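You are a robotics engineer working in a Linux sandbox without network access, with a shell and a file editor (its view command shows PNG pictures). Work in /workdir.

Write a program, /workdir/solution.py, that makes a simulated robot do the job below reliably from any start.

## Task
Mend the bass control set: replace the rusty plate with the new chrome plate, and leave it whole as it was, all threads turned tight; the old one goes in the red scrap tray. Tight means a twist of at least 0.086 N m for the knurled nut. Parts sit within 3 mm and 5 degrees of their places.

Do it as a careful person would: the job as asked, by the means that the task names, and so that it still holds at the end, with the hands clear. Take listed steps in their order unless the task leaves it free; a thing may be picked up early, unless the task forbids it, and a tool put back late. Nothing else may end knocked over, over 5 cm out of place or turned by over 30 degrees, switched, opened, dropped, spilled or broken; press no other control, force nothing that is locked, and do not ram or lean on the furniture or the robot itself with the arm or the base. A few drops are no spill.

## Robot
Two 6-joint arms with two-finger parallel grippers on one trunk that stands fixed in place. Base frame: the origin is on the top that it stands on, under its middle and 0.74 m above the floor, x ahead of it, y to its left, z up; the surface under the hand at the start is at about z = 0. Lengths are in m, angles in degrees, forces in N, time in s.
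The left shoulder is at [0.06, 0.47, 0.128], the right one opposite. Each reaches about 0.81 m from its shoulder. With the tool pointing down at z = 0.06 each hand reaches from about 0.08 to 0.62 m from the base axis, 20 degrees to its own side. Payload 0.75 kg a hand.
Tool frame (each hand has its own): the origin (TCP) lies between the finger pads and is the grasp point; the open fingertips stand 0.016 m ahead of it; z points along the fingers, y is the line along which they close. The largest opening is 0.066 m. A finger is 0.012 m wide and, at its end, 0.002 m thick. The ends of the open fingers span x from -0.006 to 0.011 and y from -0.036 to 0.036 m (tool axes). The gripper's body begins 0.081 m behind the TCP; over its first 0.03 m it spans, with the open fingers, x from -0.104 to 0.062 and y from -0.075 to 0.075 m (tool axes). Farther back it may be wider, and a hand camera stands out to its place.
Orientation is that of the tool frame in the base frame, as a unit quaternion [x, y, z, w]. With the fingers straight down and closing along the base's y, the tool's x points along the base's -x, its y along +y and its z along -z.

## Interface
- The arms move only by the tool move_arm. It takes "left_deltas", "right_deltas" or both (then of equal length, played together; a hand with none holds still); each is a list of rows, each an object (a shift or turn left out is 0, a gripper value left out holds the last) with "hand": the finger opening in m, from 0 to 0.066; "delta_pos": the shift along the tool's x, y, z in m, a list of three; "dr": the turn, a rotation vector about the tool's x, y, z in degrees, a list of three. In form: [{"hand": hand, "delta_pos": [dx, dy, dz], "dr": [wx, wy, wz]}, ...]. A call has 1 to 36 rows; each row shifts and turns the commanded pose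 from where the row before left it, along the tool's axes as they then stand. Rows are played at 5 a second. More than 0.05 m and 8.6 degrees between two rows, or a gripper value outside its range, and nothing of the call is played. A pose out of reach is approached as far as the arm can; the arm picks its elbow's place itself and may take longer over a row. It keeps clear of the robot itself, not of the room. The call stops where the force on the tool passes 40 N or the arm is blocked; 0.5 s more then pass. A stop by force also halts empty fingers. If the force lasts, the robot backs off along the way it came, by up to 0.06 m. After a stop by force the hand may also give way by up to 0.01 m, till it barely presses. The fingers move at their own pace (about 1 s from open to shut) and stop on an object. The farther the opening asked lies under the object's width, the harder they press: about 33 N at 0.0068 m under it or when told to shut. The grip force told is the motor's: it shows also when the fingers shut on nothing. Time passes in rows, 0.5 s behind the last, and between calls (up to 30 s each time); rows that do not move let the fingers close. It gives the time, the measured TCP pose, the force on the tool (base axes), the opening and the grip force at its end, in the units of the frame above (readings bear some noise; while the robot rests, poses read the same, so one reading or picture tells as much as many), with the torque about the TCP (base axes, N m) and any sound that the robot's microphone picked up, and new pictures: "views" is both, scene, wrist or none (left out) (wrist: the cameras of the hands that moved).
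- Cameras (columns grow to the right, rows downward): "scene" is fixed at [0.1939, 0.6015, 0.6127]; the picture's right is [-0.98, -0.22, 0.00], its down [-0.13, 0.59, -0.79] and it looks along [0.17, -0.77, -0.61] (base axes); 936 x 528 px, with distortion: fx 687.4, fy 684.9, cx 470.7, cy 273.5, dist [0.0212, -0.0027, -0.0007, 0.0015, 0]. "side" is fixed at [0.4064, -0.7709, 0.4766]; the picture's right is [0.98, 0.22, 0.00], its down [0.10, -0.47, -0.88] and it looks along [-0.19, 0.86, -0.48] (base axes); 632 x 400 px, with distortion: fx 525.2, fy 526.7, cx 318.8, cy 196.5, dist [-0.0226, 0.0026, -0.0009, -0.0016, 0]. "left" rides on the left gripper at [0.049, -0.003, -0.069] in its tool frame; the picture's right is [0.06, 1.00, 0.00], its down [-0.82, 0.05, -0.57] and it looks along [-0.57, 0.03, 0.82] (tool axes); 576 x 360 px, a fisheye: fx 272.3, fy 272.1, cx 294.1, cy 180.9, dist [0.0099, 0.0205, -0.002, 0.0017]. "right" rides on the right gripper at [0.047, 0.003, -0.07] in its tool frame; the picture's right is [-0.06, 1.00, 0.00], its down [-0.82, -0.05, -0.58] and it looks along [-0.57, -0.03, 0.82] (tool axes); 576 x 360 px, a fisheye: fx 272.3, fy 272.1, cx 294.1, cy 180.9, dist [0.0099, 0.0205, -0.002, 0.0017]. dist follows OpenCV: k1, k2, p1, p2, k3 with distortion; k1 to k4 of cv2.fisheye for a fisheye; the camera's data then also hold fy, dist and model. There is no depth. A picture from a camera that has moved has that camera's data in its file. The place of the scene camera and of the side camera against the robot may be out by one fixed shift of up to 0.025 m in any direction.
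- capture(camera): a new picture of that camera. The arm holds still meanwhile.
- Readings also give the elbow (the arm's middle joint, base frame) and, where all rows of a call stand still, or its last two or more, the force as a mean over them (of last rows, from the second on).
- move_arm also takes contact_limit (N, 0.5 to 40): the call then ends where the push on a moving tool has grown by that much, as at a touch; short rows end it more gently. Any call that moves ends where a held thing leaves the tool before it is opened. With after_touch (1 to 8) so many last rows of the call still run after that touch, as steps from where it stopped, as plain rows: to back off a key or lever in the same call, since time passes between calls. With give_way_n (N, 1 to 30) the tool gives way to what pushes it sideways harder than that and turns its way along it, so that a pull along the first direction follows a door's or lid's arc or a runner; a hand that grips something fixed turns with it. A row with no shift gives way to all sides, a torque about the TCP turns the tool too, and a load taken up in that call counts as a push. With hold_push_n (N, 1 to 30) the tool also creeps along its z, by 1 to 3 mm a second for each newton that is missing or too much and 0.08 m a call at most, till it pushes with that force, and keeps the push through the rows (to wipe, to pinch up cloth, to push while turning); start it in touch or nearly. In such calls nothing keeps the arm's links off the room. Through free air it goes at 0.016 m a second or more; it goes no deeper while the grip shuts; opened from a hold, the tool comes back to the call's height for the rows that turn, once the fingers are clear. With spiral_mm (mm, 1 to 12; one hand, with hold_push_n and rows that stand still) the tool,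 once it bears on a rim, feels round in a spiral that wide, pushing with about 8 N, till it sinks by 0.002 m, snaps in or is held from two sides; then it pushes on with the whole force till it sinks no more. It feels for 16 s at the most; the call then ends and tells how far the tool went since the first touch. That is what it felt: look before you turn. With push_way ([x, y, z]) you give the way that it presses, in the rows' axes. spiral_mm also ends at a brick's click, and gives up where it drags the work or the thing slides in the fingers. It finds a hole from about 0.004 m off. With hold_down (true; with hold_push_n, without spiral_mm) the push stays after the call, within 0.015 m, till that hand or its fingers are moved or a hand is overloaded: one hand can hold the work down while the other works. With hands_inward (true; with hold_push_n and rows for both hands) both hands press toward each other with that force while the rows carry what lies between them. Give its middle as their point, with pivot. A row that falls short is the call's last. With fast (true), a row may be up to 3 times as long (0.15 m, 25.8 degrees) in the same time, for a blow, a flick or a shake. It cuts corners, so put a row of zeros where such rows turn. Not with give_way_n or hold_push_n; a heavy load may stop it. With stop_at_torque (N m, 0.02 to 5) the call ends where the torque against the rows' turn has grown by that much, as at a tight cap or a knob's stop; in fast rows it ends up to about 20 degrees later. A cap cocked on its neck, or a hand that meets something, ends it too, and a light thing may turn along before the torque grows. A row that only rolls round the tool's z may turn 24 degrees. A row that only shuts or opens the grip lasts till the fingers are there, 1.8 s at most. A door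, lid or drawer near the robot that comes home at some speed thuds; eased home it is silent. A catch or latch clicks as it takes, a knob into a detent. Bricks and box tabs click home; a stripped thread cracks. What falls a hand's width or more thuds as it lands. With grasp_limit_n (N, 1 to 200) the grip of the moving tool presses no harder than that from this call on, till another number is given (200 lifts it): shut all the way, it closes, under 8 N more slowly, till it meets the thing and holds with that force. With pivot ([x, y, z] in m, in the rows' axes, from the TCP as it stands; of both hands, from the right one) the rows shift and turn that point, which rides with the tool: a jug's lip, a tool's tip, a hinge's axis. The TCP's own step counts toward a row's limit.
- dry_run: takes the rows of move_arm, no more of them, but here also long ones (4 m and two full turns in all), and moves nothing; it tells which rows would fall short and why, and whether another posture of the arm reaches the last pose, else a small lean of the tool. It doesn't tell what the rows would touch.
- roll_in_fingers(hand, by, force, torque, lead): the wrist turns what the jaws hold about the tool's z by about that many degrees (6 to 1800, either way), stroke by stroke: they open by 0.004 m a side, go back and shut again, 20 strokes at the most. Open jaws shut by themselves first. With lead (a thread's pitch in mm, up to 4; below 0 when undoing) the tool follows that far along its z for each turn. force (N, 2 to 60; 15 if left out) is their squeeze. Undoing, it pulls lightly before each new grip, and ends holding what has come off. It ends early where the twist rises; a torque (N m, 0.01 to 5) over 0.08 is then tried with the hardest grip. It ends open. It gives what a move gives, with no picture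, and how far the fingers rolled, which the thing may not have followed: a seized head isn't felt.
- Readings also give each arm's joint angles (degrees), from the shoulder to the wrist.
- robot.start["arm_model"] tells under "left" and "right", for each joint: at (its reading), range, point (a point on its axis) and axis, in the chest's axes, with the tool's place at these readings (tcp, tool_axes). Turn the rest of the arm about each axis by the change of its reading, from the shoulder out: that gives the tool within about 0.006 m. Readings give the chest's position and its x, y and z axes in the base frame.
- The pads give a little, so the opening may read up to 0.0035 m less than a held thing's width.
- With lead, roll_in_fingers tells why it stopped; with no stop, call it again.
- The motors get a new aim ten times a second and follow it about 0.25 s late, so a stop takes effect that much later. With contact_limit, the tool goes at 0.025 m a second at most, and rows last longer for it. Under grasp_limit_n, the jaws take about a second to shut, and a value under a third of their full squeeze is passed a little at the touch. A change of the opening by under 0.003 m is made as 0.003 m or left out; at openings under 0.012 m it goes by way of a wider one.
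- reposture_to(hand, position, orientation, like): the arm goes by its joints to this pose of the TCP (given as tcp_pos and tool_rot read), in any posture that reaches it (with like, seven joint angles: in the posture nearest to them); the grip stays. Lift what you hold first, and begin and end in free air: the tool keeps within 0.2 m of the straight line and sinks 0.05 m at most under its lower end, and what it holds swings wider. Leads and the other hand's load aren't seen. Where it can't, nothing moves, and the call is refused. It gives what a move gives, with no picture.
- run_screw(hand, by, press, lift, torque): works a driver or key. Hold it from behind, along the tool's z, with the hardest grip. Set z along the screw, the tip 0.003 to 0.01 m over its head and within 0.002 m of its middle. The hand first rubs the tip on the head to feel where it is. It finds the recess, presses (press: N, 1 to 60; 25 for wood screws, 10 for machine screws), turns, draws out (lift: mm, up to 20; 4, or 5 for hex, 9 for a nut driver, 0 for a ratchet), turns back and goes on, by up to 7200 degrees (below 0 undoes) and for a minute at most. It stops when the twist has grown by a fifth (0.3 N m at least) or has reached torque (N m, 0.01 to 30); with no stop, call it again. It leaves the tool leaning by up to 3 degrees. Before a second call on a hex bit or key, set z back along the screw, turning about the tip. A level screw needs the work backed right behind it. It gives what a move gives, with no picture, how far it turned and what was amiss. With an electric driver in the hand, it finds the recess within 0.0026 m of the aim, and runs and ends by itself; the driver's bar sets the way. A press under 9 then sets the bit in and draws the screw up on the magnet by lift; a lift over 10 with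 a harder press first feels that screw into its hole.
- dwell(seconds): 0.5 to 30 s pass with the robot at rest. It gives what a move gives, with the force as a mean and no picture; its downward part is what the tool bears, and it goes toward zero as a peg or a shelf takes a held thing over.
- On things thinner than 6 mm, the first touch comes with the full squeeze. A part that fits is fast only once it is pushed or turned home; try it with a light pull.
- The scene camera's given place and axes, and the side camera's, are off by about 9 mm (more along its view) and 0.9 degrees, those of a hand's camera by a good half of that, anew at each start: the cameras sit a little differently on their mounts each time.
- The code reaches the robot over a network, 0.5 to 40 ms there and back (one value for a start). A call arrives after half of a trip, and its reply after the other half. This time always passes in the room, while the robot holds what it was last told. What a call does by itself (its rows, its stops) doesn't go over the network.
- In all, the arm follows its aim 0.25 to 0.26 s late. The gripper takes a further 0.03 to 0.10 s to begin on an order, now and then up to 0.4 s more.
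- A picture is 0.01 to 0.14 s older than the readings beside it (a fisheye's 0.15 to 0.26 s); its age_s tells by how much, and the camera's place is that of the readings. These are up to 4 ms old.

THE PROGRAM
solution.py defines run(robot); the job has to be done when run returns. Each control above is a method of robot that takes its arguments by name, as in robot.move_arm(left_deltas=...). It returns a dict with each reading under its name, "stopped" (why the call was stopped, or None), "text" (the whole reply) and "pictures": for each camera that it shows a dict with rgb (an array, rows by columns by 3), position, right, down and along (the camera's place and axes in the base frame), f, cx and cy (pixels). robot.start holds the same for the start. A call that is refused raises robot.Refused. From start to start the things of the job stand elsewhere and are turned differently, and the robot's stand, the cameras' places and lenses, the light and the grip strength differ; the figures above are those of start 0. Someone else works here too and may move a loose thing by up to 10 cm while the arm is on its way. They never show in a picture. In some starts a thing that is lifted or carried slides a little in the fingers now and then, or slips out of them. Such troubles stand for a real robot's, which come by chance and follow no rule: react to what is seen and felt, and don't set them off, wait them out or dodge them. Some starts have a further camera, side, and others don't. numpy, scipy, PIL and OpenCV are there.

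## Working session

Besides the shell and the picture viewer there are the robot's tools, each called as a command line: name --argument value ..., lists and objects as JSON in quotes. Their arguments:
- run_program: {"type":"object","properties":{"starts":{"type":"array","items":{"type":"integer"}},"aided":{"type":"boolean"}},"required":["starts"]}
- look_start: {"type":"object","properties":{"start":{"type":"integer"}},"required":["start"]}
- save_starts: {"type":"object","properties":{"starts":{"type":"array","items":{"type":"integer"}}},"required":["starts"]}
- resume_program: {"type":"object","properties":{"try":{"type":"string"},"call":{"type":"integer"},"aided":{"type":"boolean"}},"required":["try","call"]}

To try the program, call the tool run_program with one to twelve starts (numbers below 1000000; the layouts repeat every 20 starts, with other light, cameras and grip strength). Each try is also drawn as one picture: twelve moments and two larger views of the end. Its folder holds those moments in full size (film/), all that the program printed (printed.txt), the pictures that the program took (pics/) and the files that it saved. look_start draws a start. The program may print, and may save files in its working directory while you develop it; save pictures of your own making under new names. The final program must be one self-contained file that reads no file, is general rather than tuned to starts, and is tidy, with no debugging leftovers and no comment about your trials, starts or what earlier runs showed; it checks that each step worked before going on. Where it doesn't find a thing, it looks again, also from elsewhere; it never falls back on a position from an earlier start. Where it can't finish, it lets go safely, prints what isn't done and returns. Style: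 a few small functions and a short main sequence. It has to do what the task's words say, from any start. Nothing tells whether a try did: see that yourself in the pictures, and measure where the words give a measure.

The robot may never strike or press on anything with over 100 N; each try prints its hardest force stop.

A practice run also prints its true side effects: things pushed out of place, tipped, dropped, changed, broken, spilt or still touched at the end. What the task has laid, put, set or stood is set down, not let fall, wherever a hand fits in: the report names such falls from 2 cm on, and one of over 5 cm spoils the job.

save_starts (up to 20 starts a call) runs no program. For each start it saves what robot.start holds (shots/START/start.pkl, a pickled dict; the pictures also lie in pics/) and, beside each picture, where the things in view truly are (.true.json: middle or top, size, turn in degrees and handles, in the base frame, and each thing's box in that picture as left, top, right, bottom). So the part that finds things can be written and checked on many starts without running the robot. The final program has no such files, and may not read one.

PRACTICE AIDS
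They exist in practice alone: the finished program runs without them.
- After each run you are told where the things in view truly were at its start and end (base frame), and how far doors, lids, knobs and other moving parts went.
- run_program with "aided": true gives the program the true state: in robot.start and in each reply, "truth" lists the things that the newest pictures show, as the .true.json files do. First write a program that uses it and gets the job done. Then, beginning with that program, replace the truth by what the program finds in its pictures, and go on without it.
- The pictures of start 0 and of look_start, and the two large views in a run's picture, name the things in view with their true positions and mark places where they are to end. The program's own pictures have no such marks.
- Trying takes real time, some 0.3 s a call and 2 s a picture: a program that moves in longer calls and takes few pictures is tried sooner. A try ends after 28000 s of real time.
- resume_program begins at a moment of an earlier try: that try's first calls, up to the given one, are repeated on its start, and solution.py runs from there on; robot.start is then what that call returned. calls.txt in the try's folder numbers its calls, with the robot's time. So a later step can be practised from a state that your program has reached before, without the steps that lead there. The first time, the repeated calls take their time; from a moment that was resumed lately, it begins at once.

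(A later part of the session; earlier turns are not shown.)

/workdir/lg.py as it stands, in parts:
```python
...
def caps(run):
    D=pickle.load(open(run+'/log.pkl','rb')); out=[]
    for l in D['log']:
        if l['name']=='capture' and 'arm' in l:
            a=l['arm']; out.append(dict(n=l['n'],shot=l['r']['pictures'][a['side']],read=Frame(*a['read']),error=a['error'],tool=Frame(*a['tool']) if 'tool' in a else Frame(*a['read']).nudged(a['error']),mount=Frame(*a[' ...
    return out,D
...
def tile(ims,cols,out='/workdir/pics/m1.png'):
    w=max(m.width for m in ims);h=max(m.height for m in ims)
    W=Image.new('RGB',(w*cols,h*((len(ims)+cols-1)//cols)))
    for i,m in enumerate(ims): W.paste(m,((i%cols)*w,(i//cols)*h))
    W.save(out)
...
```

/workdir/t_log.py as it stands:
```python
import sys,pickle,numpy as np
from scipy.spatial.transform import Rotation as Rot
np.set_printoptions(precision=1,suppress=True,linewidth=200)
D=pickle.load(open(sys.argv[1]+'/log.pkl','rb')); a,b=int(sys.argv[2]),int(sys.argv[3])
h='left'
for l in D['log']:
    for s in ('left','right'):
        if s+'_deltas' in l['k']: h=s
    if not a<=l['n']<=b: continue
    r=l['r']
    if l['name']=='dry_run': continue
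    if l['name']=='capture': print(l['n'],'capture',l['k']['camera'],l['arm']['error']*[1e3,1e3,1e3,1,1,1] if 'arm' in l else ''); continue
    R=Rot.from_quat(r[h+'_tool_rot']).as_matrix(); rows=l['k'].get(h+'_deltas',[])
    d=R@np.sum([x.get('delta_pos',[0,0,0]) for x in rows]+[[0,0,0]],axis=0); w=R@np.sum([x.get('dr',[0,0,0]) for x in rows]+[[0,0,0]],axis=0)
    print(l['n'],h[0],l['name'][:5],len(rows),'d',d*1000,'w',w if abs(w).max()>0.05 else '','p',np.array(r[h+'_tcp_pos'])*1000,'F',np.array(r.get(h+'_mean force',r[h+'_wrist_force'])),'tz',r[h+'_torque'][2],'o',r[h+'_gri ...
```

run_program --starts '[20,21,22,23,24,25,26,27,28,29,30,31]'

```text
start 20: the program ran to its end; ended at 2057 s after 2151 calls; force stops 0; side effects: none; picture: runs/035_start20/film.png
truly, at the start (base frame, m): chrome plate middle [0.268, 0.137, 0.019], turned -23.0 degrees; knurled nut middle [0.366, 0.012, 0.039], turned -90.0 degrees; dome knob middle [0.366, 0.012, 0.053], turned -90.0 degrees; knurled nut middle [0.366, -0.04, 0.039], turned -90.0 degrees; dome knob middle [0.366, -0.04, 0.053], turned -90.0 degrees; knurled nut middle [0.366, -0.092, 0.039], turned -90.0 degrees; dome knob middle [0.366, -0.092, 0.053], turned -90.0 degrees; rusty plate middle [0.366, -0.04, 0.035], turned -90.0 degrees; red scrap tray top [0.318, -0.256, 0.004], turned -88.0 degrees; plate rest middle [0.268, 0.137, 0.009], turned -113.0 degrees; scrap tray middle [0.318, -0.256, 0.014], turned -88.0 degrees; leaflet middle [0.608, 0.037, 0.133], turned -94.0 degrees; ferrite bar middle [0.296, -0.48, 0.018], turned -90.0 degrees; keeper bar middle [0.351, -0.48, 0.018], turned -90.0 degrees; ribbed board middle [0.351, -0.48, 0.007], turned -90.0 degrees; keeper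 bar middle [0.406, -0.48, 0.018], turned -90.0 degrees
truly, at the end (base frame, m): chrome plate middle [0.366, -0.039, 0.035], turned -89.0 degrees; knurled nut middle [0.366, 0.012, 0.039], turned 156.0 degrees; dome knob middle [0.366, 0.012, 0.053], turned -91.0 degrees; knurled nut middle [0.366, -0.04, 0.039], turned 139.0 degrees; dome knob middle [0.366, -0.04, 0.053], turned -90.0 degrees; knurled nut middle [0.366, -0.092, 0.039], turned 116.0 degrees; dome knob middle [0.366, -0.092, 0.053], turned -89.0 degrees; rusty plate middle [0.32, -0.251, 0.005], turned -176.0 degrees; red scrap tray top [0.319, -0.255, 0.004], turned -88.0 degrees; ferrite bar middle [0.296, -0.48, 0.018], turned -90.0 degrees; keeper bar middle [0.351, -0.48, 0.018], turned -90.0 degrees; scrap tray middle [0.319, -0.255, 0.014], turned -88.0 degrees; ribbed board middle [0.351, -0.48, 0.007], turned -90.0 degrees; keeper bar middle [0.406, -0.48, 0.018], turned -90.0 degrees; plate rest middle [0.268, 0.137, 0.009], turned -112.0 degrees; pickup base middle [0.291, -0.66, 0.023], turned -90.0 degrees
calls 2151 real 976

start 21: the program ran to its end; ended at 2027 s after 2090 calls; force stops 0; side effects: none; picture: runs/035_start21/film.png
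truly, at the start (base frame, m): chrome plate middle [0.405, 0.202, 0.019], turned 32.0 degrees; knurled nut middle [0.316, 0.062, 0.039], turned -90.0 degrees; dome knob middle [0.316, 0.062, 0.053], turned -90.0 degrees; knurled nut middle [0.316, 0.01, 0.039], turned -90.0 degrees; dome knob middle [0.316, 0.01, 0.053], turned -90.0 degrees; knurled nut middle [0.316, -0.042, 0.039], turned -90.0 degrees; dome knob middle [0.316, -0.042, 0.053], turned -90.0 degrees; rusty plate middle [0.316, 0.01, 0.035], turned -90.0 degrees; red scrap tray top [0.223, -0.042, 0.004], turned 5.0 degrees; plate rest middle [0.405, 0.202, 0.009], turned -58.0 degrees; scrap tray middle [0.223, -0.042, 0.014], turned 5.0 degrees; leaflet middle [0.492, -0.111, 0.133], turned -82.0 degrees; keeper bar middle [0.301, -0.43, 0.018], turned -90.0 degrees; ferrite bar middle [0.246, -0.43, 0.018], turned -90.0 degrees; keeper bar middle [0.356, -0.43, 0.018], turned -90.0 degrees; ribbed board middle [0.301, -0.43, 0.007], turned -90.0 degrees
truly, at the end (base frame, m): chrome plate middle [0.316, 0.011, 0.035], turned -90.0 degrees; knurled nut middle [0.316, 0.062, 0.039], turned 152.0 degrees; dome knob middle [0.316, 0.062, 0.053], turned -26.0 degrees; knurled nut middle [0.316, 0.01, 0.039], turned -176.0 degrees; dome knob middle [0.316, 0.01, 0.053], turned -115.0 degrees; knurled nut middle [0.316, -0.042, 0.039], turned 141.0 degrees; dome knob middle [0.316, -0.042, 0.053], turned -89.0 degrees; rusty plate middle [0.224, -0.043, 0.005], turned -85.0 degrees; red scrap tray top [0.223, -0.045, 0.004], turned 4.0 degrees; ferrite bar middle [0.246, -0.43, 0.018], turned -90.0 degrees; keeper bar middle [0.301, -0.43, 0.018], turned -90.0 degrees; ribbed board middle [0.301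, -0.43, 0.007], turned -90.0 degrees; keeper bar middle [0.356, -0.43, 0.018], turned -90.0 degrees; pickup base middle [0.241, -0.61, 0.023], turned -90.0 degrees; plate rest middle [0.405, 0.201, 0.009], turned -58.0 degrees; pickup shell middle [0.361, -0.61, 0.011], turned -90.0 degrees
calls 2090 real 942

start 22: the program ran to its end; ended at 2497 s after 2602 calls; force stops 0; side effects: none; picture: runs/035_start22/film.png
truly, at the start (base frame, m): chrome plate middle [0.242, 0.136, 0.019], turned -10.0 degrees; knurled nut middle [0.366, 0.112, 0.039], turned -90.0 degrees; dome knob middle [0.366, 0.112, 0.053], turned -90.0 degrees; knurled nut middle [0.366, 0.06, 0.039], turned -90.0 degrees; dome knob middle [0.366, 0.06, 0.053], turned -90.0 degrees; knurled nut middle [0.366, 0.008, 0.039], turned -90.0 degrees; dome knob middle [0.366, 0.008, 0.053], turned -90.0 degrees; rusty plate middle [0.366, 0.06, 0.035], turned -90.0 degrees; red scrap tray top [0.34, -0.152, 0.004], turned -96.0 degrees; scrap tray middle [0.34, -0.152, 0.014], turned -96.0 degrees; plate rest middle [0.242, 0.136, 0.009], turned -100.0 degrees; leaflet middle [0.588, 0.034, 0.133], turned -89.0 degrees; keeper bar middle [0.351, -0.38, 0.018], turned -90.0 degrees; ferrite bar middle [0.296, -0.38, 0.018], turned -90.0 degrees; keeper bar middle [0.406, -0.38, 0.018], turned -90.0 degrees; ribbed board middle [0.351, -0.38, 0.007], turned -90.0 degrees
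truly, at the end (base frame, m): chrome plate middle [0.366, 0.061, 0.035], turned -90.0 degrees; knurled nut middle [0.366, 0.112, 0.039], turned -144.0 degrees; dome knob middle [0.366, 0.204, 0.009], turned -89.0 degrees; knurled nut middle [0.366, 0.06, 0.039], turned 103.0 degrees; dome knob middle [0.218, 0.031, 0.009], turned -89.0 degrees; knurled nut middle [0.366, 0.008, 0.039], turned -142.0 degrees; dome knob middle [0.366, 0.008, 0.053], turned -91.0 degrees; rusty plate middle [0.341, -0.158, 0.005], turned 172.0 degrees; red scrap tray top [0.342, -0.153, 0.004], turned -96.0 degrees; ferrite bar middle [0.296, -0.38, 0.018], turned -90.0 degrees; keeper bar middle [0.351, -0.38, 0.018], turned -90.0 degrees; ribbed board middle [0.351, -0.38, 0.007], turned -90.0 degrees; plate rest middle [0.242, 0.137, 0.009], turned -100.0 degrees; keeper bar middle [0.406, -0.38, 0.018], turned -90.0 degrees; scrap tray middle [0.342, -0.153, 0.014], turned -96.0 degrees; pickup base middle [0.291, -0.56, 0.023], turned -90.0 degrees
2057 hover Trouble('the hand did not get over the knob')
2135 pick_up Trouble('the knob is no longer under the hand')
2273 hover Trouble('the hand did not get over the knob')
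2386 hover Trouble('the hand did not get over the knob')
2485 hover Trouble('the hand did not get over the knob')
2602 hover Trouble('the hand did not get over the knob')
END Trouble('the hand did not get over the knob')
calls 2602 real 1148

start 23: the program ran to its end; ended at 1964 s after 2031 calls; force stops 0; side effects: none; picture: runs/035_start23/film.png
truly, at the start (base frame, m): chrome plate middle [0.34, 0.235, 0.019], turned -22.0 degrees; knurled nut middle [0.316, 0.062, 0.039], turned -90.0 degrees; dome knob middle [0.316, 0.062, 0.053], turned -90.0 degrees; knurled nut middle [0.316, 0.01, 0.039], turned -90.0 degrees; dome knob middle [0.316, 0.01, 0.053], turned -90.0 degrees; knurled nut middle [0.316, -0.042, 0.039], turned -90.0 degrees; dome knob middle [0.316, -0.042, 0.053], turned -90.0 degrees; rusty plate middle [0.316, 0.01, 0.035], turned -90.0 degrees; red scrap tray top [0.361, -0.218, 0.004], turned -111.0 degrees; scrap tray middle [0.361, -0.218, 0.014], turned -111.0 degrees; plate rest middle [0.34, 0.235, 0.009], turned -112.0 degrees; leaflet middle [0.562, 0.09, 0.133], turned -93.0 degrees; keeper bar middle [0.301, -0.43, 0.018], turned -90.0 degrees; keeper bar middle [0.356, -0.43, 0.018], turned -90.0 degrees; ferrite bar middle [0.246, -0.43, 0.018], turned -90.0 degrees; ribbed board middle [0.301, -0.43, 0.007], turned -90.0 degrees
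truly, at the end (base frame, m): chrome plate middle [0.316, 0.011, 0.035], turned -90.0 degrees; knurled nut middle [0.316, 0.062, 0.039], turned 162.0 degrees; dome knob middle [0.316, 0.062, 0.053], turned -90.0 degrees; knurled nut middle [0.316, 0.01, 0.039], turned 158.0 degrees; dome knob middle [0.316, 0.01, 0.053], turned -90.0 degrees; knurled nut middle [0.316, -0.042, 0.039], turned 135.0 degrees; dome knob middle [0.316, -0.042, 0.053], turned -90.0 degrees; rusty plate middle [0.362, -0.221, 0.005], turned 157.0 degrees; red scrap tray top [0.362, -0.218, 0.004], turned -111.0 degrees; ferrite bar middle [0.246, -0.43, 0.018], turned -90.0 degrees; keeper bar middle [0.301, -0.43, 0.018], turned -90.0 degrees; ribbed board middle [0.301, -0.43, 0.007], turned -90.0 degrees; keeper bar middle [0.356, -0.43, 0.018], turned -90.0 degrees; plate rest middle [0.34, 0.235, 0.009], turned -112.0 degrees; scrap tray middle [0.362, -0.218, 0.014], turned -111.0 degrees; pickup base middle [0.241, -0.61, 0.023], turned -90.0 degrees
calls 2031 real 931

start 24: the program ran to its end; ended at 2034 s after 2120 calls; force stops 0; side effects: none; picture: runs/035_start24/film.png
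truly, at the start (base frame, m): chrome plate middle [0.296, 0.291, 0.019], turned -29.0 degrees; knurled nut middle [0.266, 0.112, 0.039], turned -90.0 degrees; dome knob middle [0.266, 0.112, 0.053], turned -90.0 degrees; knurled nut middle [0.266, 0.06, 0.039], turned -90.0 degrees; dome knob middle [0.266, 0.06, 0.053], turned -90.0 degrees; knurled nut middle [0.266, 0.008, 0.039], turned -90.0 degrees; dome knob middle [0.266, 0.008, 0.053], turned -90.0 degrees; rusty plate middle [0.266, 0.06, 0.035], turned -90.0 degrees; red scrap tray top [0.298, -0.105, 0.004], turned 82.0 degrees; scrap tray middle [0.298, -0.105, 0.014], turned 82.0 degrees; plate rest middle [0.296, 0.291, 0.009], turned -119.0 degrees; leaflet middle [0.549, 0.128, 0.133], turned -90.0 degrees; keeper bar middle [0.306, -0.38, 0.018], turned -90.0 degrees; keeper bar middle [0.251, -0.38, 0.018], turned -90.0 degrees; ribbed board middle [0.251, -0.38, 0.007], turned -90.0 degrees; ferrite bar middle [0.196, -0.38, 0.018], turned -90.0 degrees
truly, at the end (base frame, m): chrome plate middle [0.266, 0.061, 0.035], turned -91.0 degrees; knurled nut middle [0.266, 0.112, 0.039], turned 160.0 degrees; dome knob middle [0.266, 0.112, 0.053], turned -90.0 degrees; knurled nut middle [0.266, 0.06, 0.039], turned -123.0 degrees; dome knob middle [0.266, 0.06, 0.053], turned -91.0 degrees; knurled nut middle [0.266, 0.008, 0.039], turned 146.0 degrees; dome knob middle [0.266, 0.008, 0.053], turned -89.0 degrees; rusty plate middle [0.297, -0.102, 0.005], turned 175.0 degrees; red scrap tray top [0.299, -0.103, 0.004], turned 82.0 degrees; keeper bar middle [0.251, -0.38, 0.018], turned -90.0 degrees; ferrite bar middle [0.196, -0.38, 0.018], turned -90.0 degrees; keeper bar middle [0.306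, -0.38, 0.018], turned -90.0 degrees; ribbed board middle [0.251, -0.38, 0.007], turned -90.0 degrees; plate rest middle [0.296, 0.291, 0.009], turned -119.0 degrees; pickup base middle [0.191, -0.56, 0.023], turned -90.0 degrees; pickup shell middle [0.311, -0.56, 0.011], turned -90.0 degrees
calls 2120 real 962

start 25: the program ran to its end; ended at 1995 s after 2059 calls; force stops 0; side effects: none; picture: runs/035_start25/film.png
truly, at the start (base frame, m): chrome plate middle [0.319, 0.135, 0.019], turned -33.0 degrees; knurled nut middle [0.266, 0.012, 0.039], turned -90.0 degrees; dome knob middle [0.266, 0.012, 0.053], turned -90.0 degrees; knurled nut middle [0.266, -0.04, 0.039], turned -90.0 degrees; dome knob middle [0.266, -0.04, 0.053], turned -90.0 degrees; knurled nut middle [0.266, -0.092, 0.039], turned -90.0 degrees; dome knob middle [0.266, -0.092, 0.053], turned -90.0 degrees; rusty plate middle [0.266, -0.04, 0.035], turned -90.0 degrees; red scrap tray top [0.226, -0.277, 0.004], turned -87.0 degrees; plate rest middle [0.319, 0.135, 0.009], turned -123.0 degrees; leaflet middle [0.529, -0.047, 0.133], turned -86.0 degrees; scrap tray middle [0.226, -0.277, 0.014], turned -87.0 degrees; keeper bar middle [0.306, -0.48, 0.018], turned -90.0 degrees; keeper bar middle [0.251, -0.48, 0.018], turned -90.0 degrees; ribbed board middle [0.251, -0.48, 0.007], turned -90.0 degrees; ferrite bar middle [0.196, -0.48, 0.018], turned -90.0 degrees
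truly, at the end (base frame, m): chrome plate middle [0.266, -0.04, 0.035], turned -89.0 degrees; knurled nut middle [0.266, 0.012, 0.039], turned 136.0 degrees; dome knob middle [0.266, 0.012, 0.053], turned -89.0 degrees; knurled nut middle [0.266, -0.04, 0.039], turned 99.0 degrees; dome knob middle [0.266, -0.04, 0.053], turned -89.0 degrees; knurled nut middle [0.266, -0.092, 0.039], turned 145.0 degrees; dome knob middle [0.266, -0.092, 0.053], turned -89.0 degrees; rusty plate middle [0.226, -0.274, 0.005], turned -178.0 degrees; red scrap tray top [0.228, -0.278, 0.004], turned -87.0 degrees; keeper bar middle [0.251, -0.48, 0.018], turned -90.0 degrees; ferrite bar middle [0.196, -0.48, 0.018], turned -90.0 degrees; keeper bar middle [0.306, -0.48, 0.018], turned -90.0 degrees; scrap tray middle [0.228, -0.278, 0.014], turned -87.0 degrees; ribbed board middle [0.251, -0.48, 0.007], turned -90.0 degrees; plate rest middle [0.319, 0.135, 0.009], turned -123.0 degrees; pickup base middle [0.191, -0.66, 0.023], turned -90.0 degrees
calls 2059 real 915

start 26: the program ran to its end; ended at 2584 s after 2662 calls; force stops 0; side effects: none; picture: runs/035_start26/film.png
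truly, at the start (base frame, m): chrome plate middle [0.331, 0.147, 0.019], turned -19.0 degrees; knurled nut middle [0.316, 0.012, 0.039], turned -90.0 degrees; dome knob middle [0.316, 0.012, 0.053], turned -90.0 degrees; knurled nut middle [0.316, -0.04, 0.039], turned -90.0 degrees; dome knob middle [0.316, -0.04, 0.053], turned -90.0 degrees; knurled nut middle [0.316, -0.092, 0.039], turned -90.0 degrees; dome knob middle [0.316, -0.092, 0.053], turned -90.0 degrees; rusty plate middle [0.316, -0.04, 0.035], turned -90.0 degrees; red scrap tray top [0.292, -0.256, 0.004], turned -88.0 degrees; scrap tray middle [0.292, -0.256, 0.014], turned -88.0 degrees; plate rest middle [0.331, 0.147, 0.009], turned -109.0 degrees; leaflet middle [0.598, -0.103, 0.133], turned -91.0 degrees; keeper bar middle [0.301, -0.48, 0.018], turned -90.0 degrees; keeper bar middle [0.356, -0.48, 0.018], turned -90.0 degrees; ferrite bar middle [0.246, -0.48, 0.018], turned -90.0 degrees; ribbed board middle [0.301, -0.48, 0.007], turned -90.0 degrees
truly, at the end (base frame, m): chrome plate middle [0.316, -0.039, 0.035], turned -90.0 degrees; knurled nut middle [0.316, 0.012, 0.039], turned -110.0 degrees; dome knob middle [0.233, 0.075, 0.009], turned -88.0 degrees; knurled nut middle [0.316, -0.04, 0.039], turned 144.0 degrees; dome knob middle [0.316, -0.04, 0.053], turned -87.0 degrees; knurled nut middle [0.316, -0.092, 0.039], turned 140.0 degrees; dome knob middle [0.316, -0.092, 0.053], turned -90.0 degrees; rusty plate middle [0.295, -0.256, 0.005], turned -177.0 degrees; red scrap tray top [0.292, -0.26, 0.004], turned -88.0 degrees; ferrite bar middle [0.246, -0.48, 0.018], turned -90.0 degrees; keeper bar middle [0.301, -0.48, 0.018], turned -90.0 degrees; plate rest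 middle [0.331, 0.147, 0.009], turned -109.0 degrees; ribbed board middle [0.301, -0.48, 0.007], turned -90.0 degrees; scrap tray middle [0.292, -0.26, 0.014], turned -88.0 degrees; keeper bar middle [0.356, -0.48, 0.018], turned -90.0 degrees; leaflet middle [0.598, -0.103, 0.133], turned -91.0 degrees
2059 hover Trouble('the hand did not get over the knob')
2184 hover Trouble('the hand did not get over the knob')
2311 hover Trouble('the hand did not get over the knob')
2424 hover Trouble('the hand did not get over the knob')
2550 hover Trouble('the hand did not get over the knob')
2662 hover Trouble('the hand did not get over the knob')
END Trouble('the hand did not get over the knob')
calls 2662 real 1209

start 27: the program ran to its end; ended at 2062 s after 2186 calls; force stops 0; side effects: none; picture: runs/035_start27/film.png
truly, at the start (base frame, m): chrome plate middle [0.222, 0.254, 0.019], turned 7.0 degrees; knurled nut middle [0.266, 0.112, 0.039], turned -90.0 degrees; dome knob middle [0.266, 0.112, 0.053], turned -90.0 degrees; knurled nut middle [0.266, 0.06, 0.039], turned -90.0 degrees; dome knob middle [0.266, 0.06, 0.053], turned -90.0 degrees; knurled nut middle [0.266, 0.008, 0.039], turned -90.0 degrees; dome knob middle [0.266, 0.008, 0.053], turned -90.0 degrees; rusty plate middle [0.266, 0.06, 0.035], turned -90.0 degrees; red scrap tray top [0.156, -0.04, 0.004], turned -166.0 degrees; scrap tray middle [0.156, -0.04, 0.014], turned -166.0 degrees; leaflet middle [0.522, -0.043, 0.133], turned -97.0 degrees; plate rest middle [0.222, 0.254, 0.009], turned -83.0 degrees; keeper bar middle [0.306, -0.38, 0.018], turned -90.0 degrees; keeper bar middle [0.251, -0.38, 0.018], turned -90.0 degrees; ribbed board middle [0.251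, -0.38, 0.007], turned -90.0 degrees; ferrite bar middle [0.196, -0.38, 0.018], turned -90.0 degrees
truly, at the end (base frame, m): chrome plate middle [0.266, 0.061, 0.035], turned -90.0 degrees; knurled nut middle [0.266, 0.112, 0.039], turned 160.0 degrees; dome knob middle [0.266, 0.112, 0.053], turned -90.0 degrees; knurled nut middle [0.266, 0.06, 0.039], turned 157.0 degrees; dome knob middle [0.266, 0.06, 0.053], turned -90.0 degrees; knurled nut middle [0.266, 0.008, 0.039], turned 146.0 degrees; dome knob middle [0.266, 0.008, 0.053], turned -90.0 degrees; rusty plate middle [0.157, -0.038, 0.005], turned -75.0 degrees; red scrap tray top [0.156, -0.039, 0.004], turned -166.0 degrees; keeper bar middle [0.251, -0.38, 0.018], turned -90.0 degrees; ferrite bar middle [0.196, -0.38, 0.018], turned -90.0 degrees; keeper bar middle [0.306, -0.38, 0.018], turned -90.0 degrees; ribbed board middle [0.251, -0.38, 0.007], turned -90.0 degrees; plate rest middle [0.222, 0.254, 0.009], turned -83.0 degrees; pickup base middle [0.191, -0.56, 0.023], turned -90.0 degrees; pickup shell middle [0.311, -0.56, 0.011], turned -90.0 degrees
888 lift_rusty_plate Trouble('the rusty plate did not come off')
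calls 2186 real 959

start 28: the program ran to its end; ended at 2106 s after 2219 calls; force stops 0; side effects: none; picture: runs/035_start28/film.png
truly, at the start (base frame, m): chrome plate middle [0.244, 0.131, 0.019], turned 15.0 degrees; knurled nut middle [0.366, 0.112, 0.039], turned -90.0 degrees; dome knob middle [0.366, 0.112, 0.053], turned -90.0 degrees; knurled nut middle [0.366, 0.06, 0.039], turned -90.0 degrees; dome knob middle [0.366, 0.06, 0.053], turned -90.0 degrees; knurled nut middle [0.366, 0.008, 0.039], turned -90.0 degrees; dome knob middle [0.366, 0.008, 0.053], turned -90.0 degrees; rusty plate middle [0.366, 0.06, 0.035], turned -90.0 degrees; red scrap tray top [0.282, -0.167, 0.004], turned -58.0 degrees; scrap tray middle [0.282, -0.167, 0.014], turned -58.0 degrees; plate rest middle [0.244, 0.131, 0.009], turned -75.0 degrees; leaflet middle [0.631, 0.032, 0.133], turned -86.0 degrees; keeper bar middle [0.351, -0.38, 0.018], turned -90.0 degrees; ferrite bar middle [0.296, -0.38, 0.018], turned -90.0 degrees; keeper bar middle [0.406, -0.38, 0.018], turned -90.0 degrees; ribbed board middle [0.351, -0.38, 0.007], turned -90.0 degrees
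truly, at the end (base frame, m): chrome plate middle [0.366, 0.061, 0.035], turned -90.0 degrees; knurled nut middle [0.366, 0.112, 0.039], turned -133.0 degrees; dome knob middle [0.366, 0.112, 0.053], turned -89.0 degrees; knurled nut middle [0.366, 0.06, 0.039], turned 166.0 degrees; dome knob middle [0.366, 0.06, 0.053], turned -90.0 degrees; knurled nut middle [0.366, 0.008, 0.039], turned -106.0 degrees; dome knob middle [0.366, 0.008, 0.053], turned -90.0 degrees; rusty plate middle [0.282, -0.167, 0.005], turned 33.0 degrees; red scrap tray top [0.283, -0.166, 0.004], turned -58.0 degrees; ferrite bar middle [0.296, -0.38, 0.018], turned -90.0 degrees; keeper bar middle [0.351, -0.38, 0.018], turned -90.0 degrees; ribbed board middle [0.351, -0.38, 0.007], turned -90.0 degrees; keeper bar middle [0.406, -0.38, 0.018], turned -90.0 degrees; pickup base middle [0.291, -0.56, 0.023], turned -90.0 degrees; scrap tray middle [0.283, -0.166, 0.014], turned -58.0 degrees; pickup shell middle [0.411, -0.56, 0.011], turned -90.0 degrees
calls 2219 real 969

start 29: the program ran to its end; ended at 2068 s after 2166 calls; force stops 0; side effects: none; picture: runs/035_start29/film.png
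truly, at the start (base frame, m): chrome plate middle [0.267, 0.197, 0.019], turned 3.0 degrees; knurled nut middle [0.366, 0.112, 0.039], turned -90.0 degrees; dome knob middle [0.366, 0.112, 0.053], turned -90.0 degrees; knurled nut middle [0.366, 0.06, 0.039], turned -90.0 degrees; dome knob middle [0.366, 0.06, 0.053], turned -90.0 degrees; knurled nut middle [0.366, 0.008, 0.039], turned -90.0 degrees; dome knob middle [0.366, 0.008, 0.053], turned -90.0 degrees; rusty plate middle [0.366, 0.06, 0.035], turned -90.0 degrees; red scrap tray top [0.255, -0.15, 0.004], turned -95.0 degrees; scrap tray middle [0.255, -0.15, 0.014], turned -95.0 degrees; plate rest middle [0.267, 0.197, 0.009], turned -87.0 degrees; ferrite bar middle [0.296, -0.38, 0.018], turned -90.0 degrees; keeper bar middle [0.351, -0.38, 0.018], turned -90.0 degrees; leaflet middle [0.623, 0.011, 0.133], turned -84.0 degrees; ribbed board middle [0.351, -0.38, 0.007], turned -90.0 degrees; keeper bar middle [0.406, -0.38, 0.018], turned -90.0 degrees
truly, at the end (base frame, m): chrome plate middle [0.366, 0.06, 0.035], turned -89.0 degrees; knurled nut middle [0.366, 0.112, 0.039], turned 125.0 degrees; dome knob middle [0.366, 0.112, 0.053], turned -91.0 degrees; knurled nut middle [0.366, 0.06, 0.039], turned -102.0 degrees; dome knob middle [0.366, 0.06, 0.053], turned -91.0 degrees; knurled nut middle [0.366, 0.008, 0.039], turned -96.0 degrees; dome knob middle [0.366, 0.008, 0.053], turned -91.0 degrees; rusty plate middle [0.254, -0.149, 0.005], turned 175.0 degrees; red scrap tray top [0.255, -0.151, 0.004], turned -95.0 degrees; ferrite bar middle [0.296, -0.38, 0.018], turned -90.0 degrees; keeper bar middle [0.351, -0.38, 0.018], turned -90.0 degrees; ribbed board middle [0.351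, -0.38, 0.007], turned -90.0 degrees; keeper bar middle [0.406, -0.38, 0.018], turned -90.0 degrees; pickup base middle [0.291, -0.56, 0.023], turned -90.0 degrees; plate rest middle [0.267, 0.197, 0.009], turned -87.0 degrees; pickup shell middle [0.411, -0.56, 0.011], turned -90.0 degrees
calls 2166 real 954

start 30: the program ran to its end; ended at 2066 s after 2163 calls; force stops 0; side effects: none; picture: runs/035_start30/film.png
truly, at the start (base frame, m): chrome plate middle [0.345, 0.151, 0.019], turned -5.0 degrees; knurled nut middle [0.366, 0.012, 0.039], turned -90.0 degrees; dome knob middle [0.366, 0.012, 0.053], turned -90.0 degrees; knurled nut middle [0.366, -0.04, 0.039], turned -90.0 degrees; dome knob middle [0.366, -0.04, 0.053], turned -90.0 degrees; knurled nut middle [0.366, -0.092, 0.039], turned -90.0 degrees; dome knob middle [0.366, -0.092, 0.053], turned -90.0 degrees; rusty plate middle [0.366, -0.04, 0.035], turned -90.0 degrees; red scrap tray top [0.294, -0.248, 0.004], turned -100.0 degrees; plate rest middle [0.345, 0.151, 0.009], turned -95.0 degrees; scrap tray middle [0.294, -0.248, 0.014], turned -100.0 degrees; leaflet middle [0.609, 0.017, 0.133], turned -84.0 degrees; ferrite bar middle [0.296, -0.48, 0.018], turned -90.0 degrees; keeper bar middle [0.351, -0.48, 0.018], turned -90.0 degrees; ribbed board middle [0.351, -0.48, 0.007], turned -90.0 degrees; keeper bar middle [0.406, -0.48, 0.018], turned -90.0 degrees
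truly, at the end (base frame, m): chrome plate middle [0.366, -0.041, 0.035], turned -90.0 degrees; knurled nut middle [0.366, 0.012, 0.039], turned 105.0 degrees; dome knob middle [0.366, 0.012, 0.053], turned -91.0 degrees; knurled nut middle [0.366, -0.04, 0.039], turned 101.0 degrees; dome knob middle [0.366, -0.04, 0.053], turned -91.0 degrees; knurled nut middle [0.366, -0.092, 0.039], turned 129.0 degrees; dome knob middle [0.366, -0.092, 0.053], turned -89.0 degrees; rusty plate middle [0.294, -0.244, 0.005], turned 173.0 degrees; red scrap tray top [0.294, -0.25, 0.004], turned -99.0 degrees; ferrite bar middle [0.296, -0.48, 0.018], turned -90.0 degrees; scrap tray middle [0.294, -0.25, 0.014], turned -99.0 degrees; ribbed board middle [0.351, -0.48, 0.007], turned -90.0 degrees; plate rest middle [0.345, 0.151, 0.009], turned -95.0 degrees; pickup base middle [0.291, -0.66, 0.023], turned -90.0 degrees; pickup shell middle [0.411, -0.66, 0.011], turned -90.0 degrees; machine head middle [0.176, 0.742, 0.019], turned 90.0 degrees
calls 2163 real 961

start 31: the program ran to its end; ended at 2016 s after 2071 calls; force stops 0; side effects: none; picture: runs/035_start31/film.png
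truly, at the start (base frame, m): chrome plate middle [0.228, 0.195, 0.019], turned 38.0 degrees; knurled nut middle [0.316, 0.062, 0.039], turned -90.0 degrees; dome knob middle [0.316, 0.062, 0.053], turned -90.0 degrees; knurled nut middle [0.316, 0.01, 0.039], turned -90.0 degrees; dome knob middle [0.316, 0.01, 0.053], turned -90.0 degrees; knurled nut middle [0.316, -0.042, 0.039], turned -90.0 degrees; dome knob middle [0.316, -0.042, 0.053], turned -90.0 degrees; rusty plate middle [0.316, 0.01, 0.035], turned -90.0 degrees; red scrap tray top [0.306, -0.162, 0.004], turned -81.0 degrees; scrap tray middle [0.306, -0.162, 0.014], turned -81.0 degrees; plate rest middle [0.228, 0.195, 0.009], turned -52.0 degrees; leaflet middle [0.542, 0.091, 0.133], turned -94.0 degrees; keeper bar middle [0.356, -0.43, 0.018], turned -90.0 degrees; keeper bar middle [0.301, -0.43, 0.018], turned -90.0 degrees; ribbed board middle [0.301, -0.43, 0.007], turned -90.0 degrees; ferrite bar middle [0.246, -0.43, 0.018], turned -90.0 degrees
truly, at the end (base frame, m): chrome plate middle [0.316, 0.011, 0.035], turned 90.0 degrees; knurled nut middle [0.316, 0.062, 0.039], turned 163.0 degrees; dome knob middle [0.316, 0.062, 0.053], turned -90.0 degrees; knurled nut middle [0.316, 0.01, 0.039], turned 156.0 degrees; dome knob middle [0.316, 0.01, 0.053], turned -90.0 degrees; knurled nut middle [0.316, -0.042, 0.039], turned 117.0 degrees; dome knob middle [0.316, -0.042, 0.053], turned -89.0 degrees; rusty plate middle [0.306, -0.16, 0.005], turned -171.0 degrees; red scrap tray top [0.306, -0.162, 0.004], turned -81.0 degrees; ferrite bar middle [0.246, -0.43, 0.018], turned -90.0 degrees; keeper bar middle [0.301, -0.43, 0.018], turned -90.0 degrees; ribbed board middle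 [0.301, -0.43, 0.007], turned -90.0 degrees; keeper bar middle [0.356, -0.43, 0.018], turned -90.0 degrees; plate rest middle [0.228, 0.195, 0.009], turned -52.0 degrees; pickup base middle [0.241, -0.61, 0.023], turned -90.0 degrees; scrap tray middle [0.306, -0.162, 0.014], turned -81.0 degrees
calls 2071 real 941
```

```bash
cd /workdir && grep -n ">> put_back knob" runs/035_start22/trace.txt | head -3; awk '$1>=1930 && $1<=2140' runs/035_start22/trace.txt | cut -c1-150 | tail -52; echo; awk '$1>=1960 && $1<=2060' runs/035_start26/trace.txt | cut -c1-150 | tail -24
```

```text
531:1767 >> put_back knob15.1
555:1885 >> put_back knob67.1
593:2070 >> put_back knob67.1
1930       [move_arm] left hand out of reach, approached as far as the arm can: row 2 (row 2: the arm is stretched; short by 0.011 m and 0.0 degrees)
1934       find knob r30 [388.9   8.1   0. ] [0. 0. 2.] d [ -1.6 -16.8] s 0.42
1934       >> search
1949         find knob r140 [390.5  12.1   0. ] [0. 0. 2.] d [  0.  -12.8] s 0.59
1953       find knob r30 [385.7   9.7   0. ] [0. 0. 2.] d [-4.8 -2.4] s 0.44
1956     >> hover
1957       [move_arm] left hand out of reach, approached as far as the arm can: row 2 (row 2: the arm is stretched; short by 0.006 m and 0.0 degrees)
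1958       [move_arm] left hand out of reach, approached as far as the arm can: row 4 (row 4: the arm is stretched; short by 0.003 m and 4.0 degrees)
1961       find knob r30 [389.7  30.5   0. ] [ 0.  0. 92.] d [ 4.  20.8] s 0.47
1965       find knob r30 [365.7  32.9   0. ] [ 0.  0. 92.] d [-24.    2.4] s 0.37
1965       >> search
1981         find knob r140 [389.7  11.3   0. ] [ 0.  0. 92.] d [  0.  -19.2] s 0.60
1985       find knob r30 [366.5  25.7   0. ] [ 0.  0. 92.] d [-23.2  14.4] s 0.25
1985       >> search
2000         find knob r140 [390.5  13.7   0. ] [ 0.  0. 92.] d [0.8 2.4] s 0.52
2004       find knob r30 [365.7  24.9   0. ] [ 0.  0. 92.] d [-24.8  11.2] s 0.27
2004       >> search
2019         find knob r140 [390.5  12.9   0. ] [ 0.  0. 92.] d [ 0.  -0.8] s 0.58
2023       find knob r30 [365.7  24.9   0. ] [ 0.  0. 92.] d [-24.8  12. ] s 0.29
2023       >> search
2038         find knob r140 [390.5  12.9   0. ] [ 0.  0. 92.] d [0. 0.] s 0.61
2042       find knob r30 [366.5  25.7   0. ] [ 0.  0. 92.] d [-24.   12.8] s 0.23
2042       >> search
2057         find knob r140 [389.7  12.9   0. ] [ 0.  0. 92.] d [-0.8  0. ] s 0.57
2057       !! hover Trouble('the hand did not get over the knob')
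2057 >> back_off
2070   glide True miss [-0.3  0.   1.2 -0.2 -0.   0.2] l tip [299.7  16.2 185.2] F [-10.  19.  -7.] w 45.7
2070 >> put_back knob67.1
2070   >> pick_up knob67.1
2071     >> hover
2075       find knob r30 [387.3  12.9   0. ] [0. 0. 2.] d [1.6 3.2] s 0.43
2078     >> hover
2082       find knob r30 [380.1  -3.9   0. ] [  0.   0. -58.] d [ -7.2 -16.8] s 0.47
2083       [move_arm] left hand out of reach, approached as far as the arm can: row 1 (row 1: the arm is stretched; short by 0.012 m and 0.0 degrees)
2086       find knob r30 [388.1  -3.1   0. ] [  0.   0. -58.] d [8.  0.8] s 0.35
2086       >> search
2087         [move_arm] left hand out of reach, approached as far as the arm can: row 2 (row 2: the arm is stretched; short by 0.007 m and 0.0 degrees
2102         find knob r140 [392.9  13.7   0. ] [  0.   0. -58.] d [12.8 17.6] s 0.57
2106       find knob r30 [378.5  -4.7   0. ] [  0.   0. -58.] d [-14.4 -18.4] s 0.46
2107       [move_arm] left hand out of reach, approached as far as the arm can: row 1 (row 1: the arm is stretched; short by 0.017 m and 0.0 degrees)
2110       find knob r30 [380.9  -4.7   0. ] [  0.   0. -58.] d [2.4 0. ] s 0.43
2133     glide False miss [ 0.5  0.5  1.5 -1.3 -0.7 -0.1] l tip [381.6  -4.6  36.4] F [  8. -13.  11.] w 33.7
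2135     find knob r8 [375.3 -10.3   0. ] [  0.   0. -58.] d [-5.6 -5.6] s 0.13
2135     !! pick_up Trouble('the knob is no longer under the hand')
2135 >> back_off

1964         find knob r140 [333.8 -51.6   0. ] [ 0.   0.  -0.1] d [ 86.4 -56. ] s 0.60
1965       [move_arm] left hand out of reach, approached as far as the arm can: row 5 (row 5: the arm is stretched; short by 0.025 m and 0.0 degrees)
1968       find knob r30 [341.8 -43.6   0. ] [ 0.   0.  -0.1] d [8. 8.] s 0.39
1968       >> search
1983         find knob r140 [330.6 -54.    0. ] [ 0.   0.  -0.1] d [-3.2 -2.4] s 0.52
1984       [move_arm] left hand out of reach, approached as far as the arm can: row 3 (row 3: the arm is stretched; short by 0.01 m and 0.0 degrees)
1987       find knob r30 [341.  -44.4   0. ] [ 0.   0.  -0.1] d [10.4  9.6] s 0.40
1987       >> search
2002         find knob r140 [329.8 -53.2   0. ] [ 0.   0.  -0.1] d [-0.8  0.8] s 0.52
2003       [move_arm] left hand out of reach, approached as far as the arm can: row 3 (row 3: the arm is stretched; short by 0.017 m and 0.0 degrees)
2006       find knob r30 [339.4 -44.4   0. ] [ 0.   0.  -0.1] d [9.6 8.8] s 0.41
2006       >> search
2021         find knob r140 [329.8 -53.2   0. ] [ 0.   0.  -0.1] d [0. 0.] s 0.54
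2022       [move_arm] left hand out of reach, approached as far as the arm can: row 3 (row 3: the arm is stretched; short by 0.013 m and 0.0 degrees)
2025       find knob r30 [337.8 -41.2   0. ] [ 0.   0.  -0.1] d [ 8. 12.] s 0.41
2025       >> search
2040         find knob r140 [330.6 -53.2   0. ] [ 0.   0.  -0.1] d [0.8 0. ] s 0.54
2041       [move_arm] left hand out of reach, approached as far as the arm can: row 3 (row 3: the arm is stretched; short by 0.022 m and 0.0 degrees)
2044       find knob r30 [339.4 -45.2   0. ] [ 0.   0.  -0.1] d [8.8 8. ] s 0.41
2044       >> search
2059         find knob r140 [329.8 -52.4   0. ] [ 0.   0.  -0.1] d [-0.8  0.8] s 0.54
2059       !! hover Trouble('the hand did not get over the knob')
2059 >> back_off
```

```bash
cd /workdir && awk '$1>=850 && $1<=950' runs/035_start27/trace.txt | cut -c1-170; grep -c "search" runs/035_*/trace.txt; grep -h "slipped\|left the tool\|thud" runs/035_*/trace.txt
```

```text
 869     glide True miss [ 0.2 -0.2  0.9  0.3 -0.2 -0.2] r tip [267.3  61.   27.9] F [-2. -4.  2.] w 45.8
 874     grasp True r tip [268.1  61.2  26.9] F [2. 7. 2.] w 31.0
 888     glide False miss [-0.6  1.5 -3.9 -0.1  0.4  0.4] r tip [267.4  62.7  51. ] F [  6.  20. -14.] w 31.2
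 888     !! lift_rusty_plate Trouble('the rusty plate did not come off')
 888 >> back_off
 905   glide True miss [ 0.4 -1.4  1.6 -1.4  0.5 -0.1] r tip [268.8  50.5  70.7] F [ -5. -11.  -4.] w 46.1
 906 >> scrap_rusty_plate
 906   >> lift_rusty_plate rusty plate60.0
 906     >> choose_plate_grip
 910       [dry] left hand would fall short: row 2, 3 (row 2: the arm would meet the robot's body; short by 0.066 m and 11.0 degrees; no clear posture reaches the last po
 912       [dry] left hand would fall short: row 2, 3 (row 2: the arm would meet the robot's body; short by 0.059 m and 11.0 degrees; no clear posture reaches the last po
 914       [dry] left hand would fall short: row 2, 3 (row 2: the arm would meet the robot's body; short by 0.072 m and 13.0 degrees; no clear posture reaches the last po
 918     >> approach
 922       fit_base [44 32 37] d [-0.3  0.1  0.2  0.1 -0.2  0.1]
 922       correct r [-0.9  3.9 -0.   0.2 -1.8 -0.2 -4.7]
 941     glide True miss [-0.2 -0.2  0.2  0.6 -0.4 -0. ] r tip [267.   61.1  27.3] F [-0.  0.  3.] w 46.1
 946     grasp True r tip [267.6  60.5  26. ] F [ 6. 14.  3.] w 31.2
runs/035_start20/trace.txt:0
runs/035_start21/trace.txt:0
runs/035_start22/trace.txt:29
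runs/035_start23/trace.txt:0
runs/035_start24/trace.txt:0
runs/035_start25/trace.txt:0
runs/035_start26/trace.txt:34
runs/035_start27/trace.txt:0
runs/035_start28/trace.txt:0
runs/035_start29/trace.txt:0
runs/035_start30/trace.txt:0
runs/035_start31/trace.txt:0
```

```bash
cd /workdir && python3 t_log.py runs/035_start27 869 895;  awk '$1>=946 && $1<=965' runs/035_start27/trace.txt | cut -c1-170; for s in 20 21 22 23 24 25 26 28 29 30 31; do grep -A14 ">> lift_rusty" runs/035_start$s/trace.txt | grep -A1 "grasp" | cut -c1-120; done
```

```text
869 r move_ 1 d [-0.3 -0.1 -2.5] w  p [267.9  57.8  44.4] F [-2.5 -3.9  2.5] tz 0.0 o 0.0458
870 r dwell 0 d [0. 0. 0.] w  p [268.1  57.9  44.2] F [-0.8 -0.   2.8] tz -0.01 o 0.0458
871 r move_ 1 d [0.5 1.2 4.7] w [ 0.5 -0.2  0. ] p [267.9  57.5  43.5] F [-2.1 -3.5 -0.3] tz -0.12 o 0.0458
872 r dwell 0 d [0. 0. 0.] w  p [267.9  57.4  43.5] F [-2.5 -4.2 -0.1] tz -0.08 o 0.0458
873 r move_ 1 d [-0.1 -0.1  0.8] w  p [268.1  57.5  43.5] F [0.7 2.4 1.2] tz -0.02 o 0.0458
874 r move_ 3 d [0. 0. 0.] w  p [268.6  58.   43.4] F [2.2 6.2 1.4] tz -0.06 o 0.031
875 r move_ 1 d [-0.  0.  5.] w  p [268.5  57.9  43.5] F [-1.7  0.4 -4.2] tz -0.03 o 0.031
876 r move_ 1 d [0.1 0.1 5. ] w  p [267.9  58.   45.3] F [-0.3 -1.3 -6.8] tz -0.04 o 0.031
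877 r move_ 1 d [0.4 0.  5. ] w  p [268.1  58.2  49.8] F [-2.4 -2.1 -6.6] tz -0.02 o 0.0312
878 r move_ 1 d [ 0.3 -0.1  5. ] w  p [268.   58.2  51.9] F [-0.2  3.1 -8.4] tz -0.07 o 0.0312
879 r move_ 1 d [ 0.4 -0.1  2.5] w  p [268.3  58.2  53.3] F [ 0.3  2.8 -7.8] tz -0.03 o 0.031
880 r move_ 1 d [ 0.2 -0.1  2.5] w  p [268.2  58.6  56.9] F [-0.9 -0.5 -7.3] tz -0.08 o 0.031
881 r move_ 1 d [ 0.3 -0.3  2.5] w  p [268.2  58.5  58.2] F [-0.5  1.5 -8.9] tz -0.03 o 0.031
882 r move_ 1 d [ 0.3 -0.3  2.5] w  p [268.2  58.6  58.7] F [ 0.5  5.5 -9.2] tz 0.01 o 0.031
883 r move_ 1 d [ 0.3 -0.3  2.5] w  p [268.1  59.   61. ] F [ 0.8  5.2 -9.6] tz -0.06 o 0.031
884 r move_ 1 d [ 0.3 -0.6  2.5] w  p [268.1  59.   61.3] F [ 3.4 13.8 -9.2] tz -0.06 o 0.031
885 r move_ 1 d [ 0.3 -0.6  2.5] w  p [268.1  59.1  63.1] F [  7.5  23.7 -10.4] tz -0.08 o 0.031
886 r move_ 1 d [ 0.3 -0.6  2.5] w  p [267.9  59.3  64.5] F [  6.7  20.3 -10.7] tz -0.14 o 0.031
887 r move_ 1 d [ 0.4 -0.8  2.5] w  p [267.9  59.5  65.9] F [  6.4  18.7 -13.3] tz -0.16 o 0.0312
888 r move_ 1 d [ 0.4 -0.9  2.5] w  p [268.   59.5  67.5] F [  6.   20.3 -14.4] tz -0.16 o 0.0312
889 r dwell 0 d [0. 0. 0.] w  p [267.2  57.8  73.1] F [  4.9  16.7 -11.8] tz -0.13 o 0.0312
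890 r move_ 2 d [ -1.8  -4.3 -24.4] w [-2.5  1.1  0. ] p [267.4  57.4  71.4] F [-2.   0.7 -2.2] tz -0.06 o 0.0312
891 r dwell 0 d [0. 0. 0.] w  p [267.4  57.3  71.3] F [-1.1  2.4 -2. ] tz -0.09 o 0.031
892 r move_ 1 d [-0.3 -0.7 -3.9] w [-0.4  0.2  0. ] p [267.3  56.5  68.2] F [-3.4 -0.5 -2.3] tz -0.25 o 0.0312
893 r move_ 3 d [0. 0. 0.] w  p [269.4  49.7  65.5] F [-0.6  1.2  1.7] tz -0.16 o 0.0461
894 r move_ 1 d [ 0. -0.  5.] w  p [268.4  47.3  65.3] F [-3.3 -5.6 -0.3] tz -0.1 o 0.0461
895 r move_ 1 d [0.6 1.5 5. ] w  p [268.4  47.1  70.9] F [ -7.  -14.7  -1.8] tz -0.06 o 0.0461
 946     grasp True r tip [267.6  60.5  26. ] F [ 6. 14.  3.] w 31.2
 957     glide True miss [-0.3  0.7 -0.8 -1.   0.5  0.3] r tip [267.1  61.   53.2] F [-2. -6. -6.] w 31.2
 957   >> lay_in_tray rusty plate60.0
 957     >> hover
 963       find scrap tray r30 [157.1 -40.    0. ] [ 0.   0.  15.2] d [ 2. -6.] s 0.82
 816     grasp True r tip [367.6 -49.6  24.3] F [6. 9. 2.] w 31.0
 828     glide True miss [ 0.   0.4 -0.8 -1.1  1.1  0.2] r tip [367.3 -49.5  51.5] F [ 1.  3. -5.] w 31.0
 818     grasp True r tip [320.2  24.2  26.3] F [4. 7. 3.] w 30.9
 833     glide True miss [-0.4 -0.4 -0.6 -1.1  0.5 -0.1] r tip [319.7  23.5  53.8] F [-1. -3. -5.] w 30.9
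 836     grasp True r tip [369.2  70.3  25.7] F [ 1.  2. -0.] w 30.9
 849     glide True miss [ 1.9  0.1  0.9 -1.4  0.7  0.1] r tip [370.9  70.1  54.4] F [ 3.  4. -6.] w 30.9
 819     grasp True r tip [316.7  11.6  26.4] F [-1. -2.  0.] w 30.9
 830     glide True miss [ 0.3  1.3 -0.2 -0.8  0.5  0.1] r tip [316.9  12.7  54.3] F [-3. -7. -5.] w 30.9
 863     grasp True r tip [271.1  69.1  26.7] F [4. 5. 1.] w 31.2
 875     glide True miss [-0.4  0.3  1.5 -0.9  0.4  0.2] r tip [270.6  69.2  56.3] F [-2. -4. -5.] w 31.2
 835     grasp True r tip [268.6 -43.4  25.7] F [ 0. -2. -0.] w 31.1
 847     glide True miss [-0.9 -0.8  0.8 -1.5  0.5 -0.2] r tip [267.6 -44.6  54.6] F [ 0.  4. -6.] w 31.1
 817     grasp True r tip [318.1 -42.9  26.3] F [4. 8. 4.] w 31.0
 829     glide True miss [ 0.2 -0.1  0.2 -1.2  0.9 -0. ] r tip [318.1 -43.3  54.6] F [-1. -2. -7.] w 31.0
 831     grasp True r tip [366.8  60.3  25.8] F [ -8. -13.   0.] w 30.8
 845     glide True miss [-0.4  0.6  1.9 -0.6  0.7  0.2] r tip [366.2  60.7  55.6] F [-3. -5. -5.] w 30.8
 830     grasp True r tip [368.7  63.5  25.7] F [-2. -4.  0.] w 31.1
 841     glide True miss [ 0.3  0.7  1.2 -0.6  0.4  0.8] r tip [368.8  64.   54.9] F [-5. -8. -4.] w 31.1
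 822     grasp True r tip [367.7 -47.   26.1] F [5. 6. 2.] w 31.0
 834     glide True miss [-0.2  0.6 -0.6 -1.1  1.   0.2] r tip [367.2 -46.7  53.6] F [-0. -1. -6.] w 31.0
 828     grasp True r tip [316.2   8.6  24. ] F [-2. -2.  0.] w 29.6
 841     glide True miss [-0.6 -1.2  0.4 -1.2  0.8  0.2] r tip [315.3   7.   52.5] F [-0.  1. -5.] w 29.6
```

```bash
cd /workdir && awk '$1>=1885 && $1<=1930' runs/035_start22/trace.txt | cut -c1-150 | head; awk '$1>=1930 && $1<=1965' runs/035_start26/trace.txt | cut -c1-150 | head; cat > t_search.py <<'E'
exec(open('/workdir/lg.py').read())
ims=[]
for run,a,b in [('035_start22',1885,1912),('035_start26',1940,1964)]:
    C,D=caps('runs/'+run)
    cs=[c for c in C if a<=c['n']<=b]; print([c['n'] for c in cs])
    for c in cs[:5]: ims.append(Image.fromarray(c['shot']['rgb']).resize((432,270)))
tile(ims,5)
E
python3 t_search.py
```

```text
1885 >> put_back knob67.1
1885   >> pick_up knob67.1
1886     >> hover
1890       find knob r30 [300.1  32.9   0. ] [0. 0. 2.] d [ -4.8 -29.6] s -0.50
1890       >> search
1905         find knob r140 [391.3   4.9   0. ] [0. 0. 2.] d [ 86.4 -57.6] s 0.51
1906       [move_arm] left hand out of reach, approached as far as the arm can: row 5 (row 5: the arm is stretched; short by 0.01 m and 0.0 degrees)
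1909       find knob r30 [387.3  11.3   0. ] [0. 0. 2.] d [-4.   6.4] s 0.40
1909       >> search
1925         find knob r140 [392.1  13.7   0. ] [0. 0. 2.] d [0.8 8.8] s 0.62
1941     glide True miss [-0.1  0.1  0.2 -0.1  0.2 -0.1] r tip [322.4 -35.9  67.1] F [ 0. -1. -5.] w 33.9
1942 >> put_back knob10.0
1942   >> pick_up knob10.0
1945     >> hover
1949       find knob r30 [242.6 -25.2   0. ] [ 0.   0.  -0.1] d [ -4.8 -29.6] s -0.50
1949       >> search
1964         find knob r140 [333.8 -51.6   0. ] [ 0.   0.  -0.1] d [ 86.4 -56. ] s 0.60
1965       [move_arm] left hand out of reach, approached as far as the arm can: row 5 (row 5: the arm is stretched; short by 0.025 m and 0.0 degrees)
[1890, 1895, 1898, 1901, 1904, 1909]
[1949, 1954, 1957, 1960, 1963]
```

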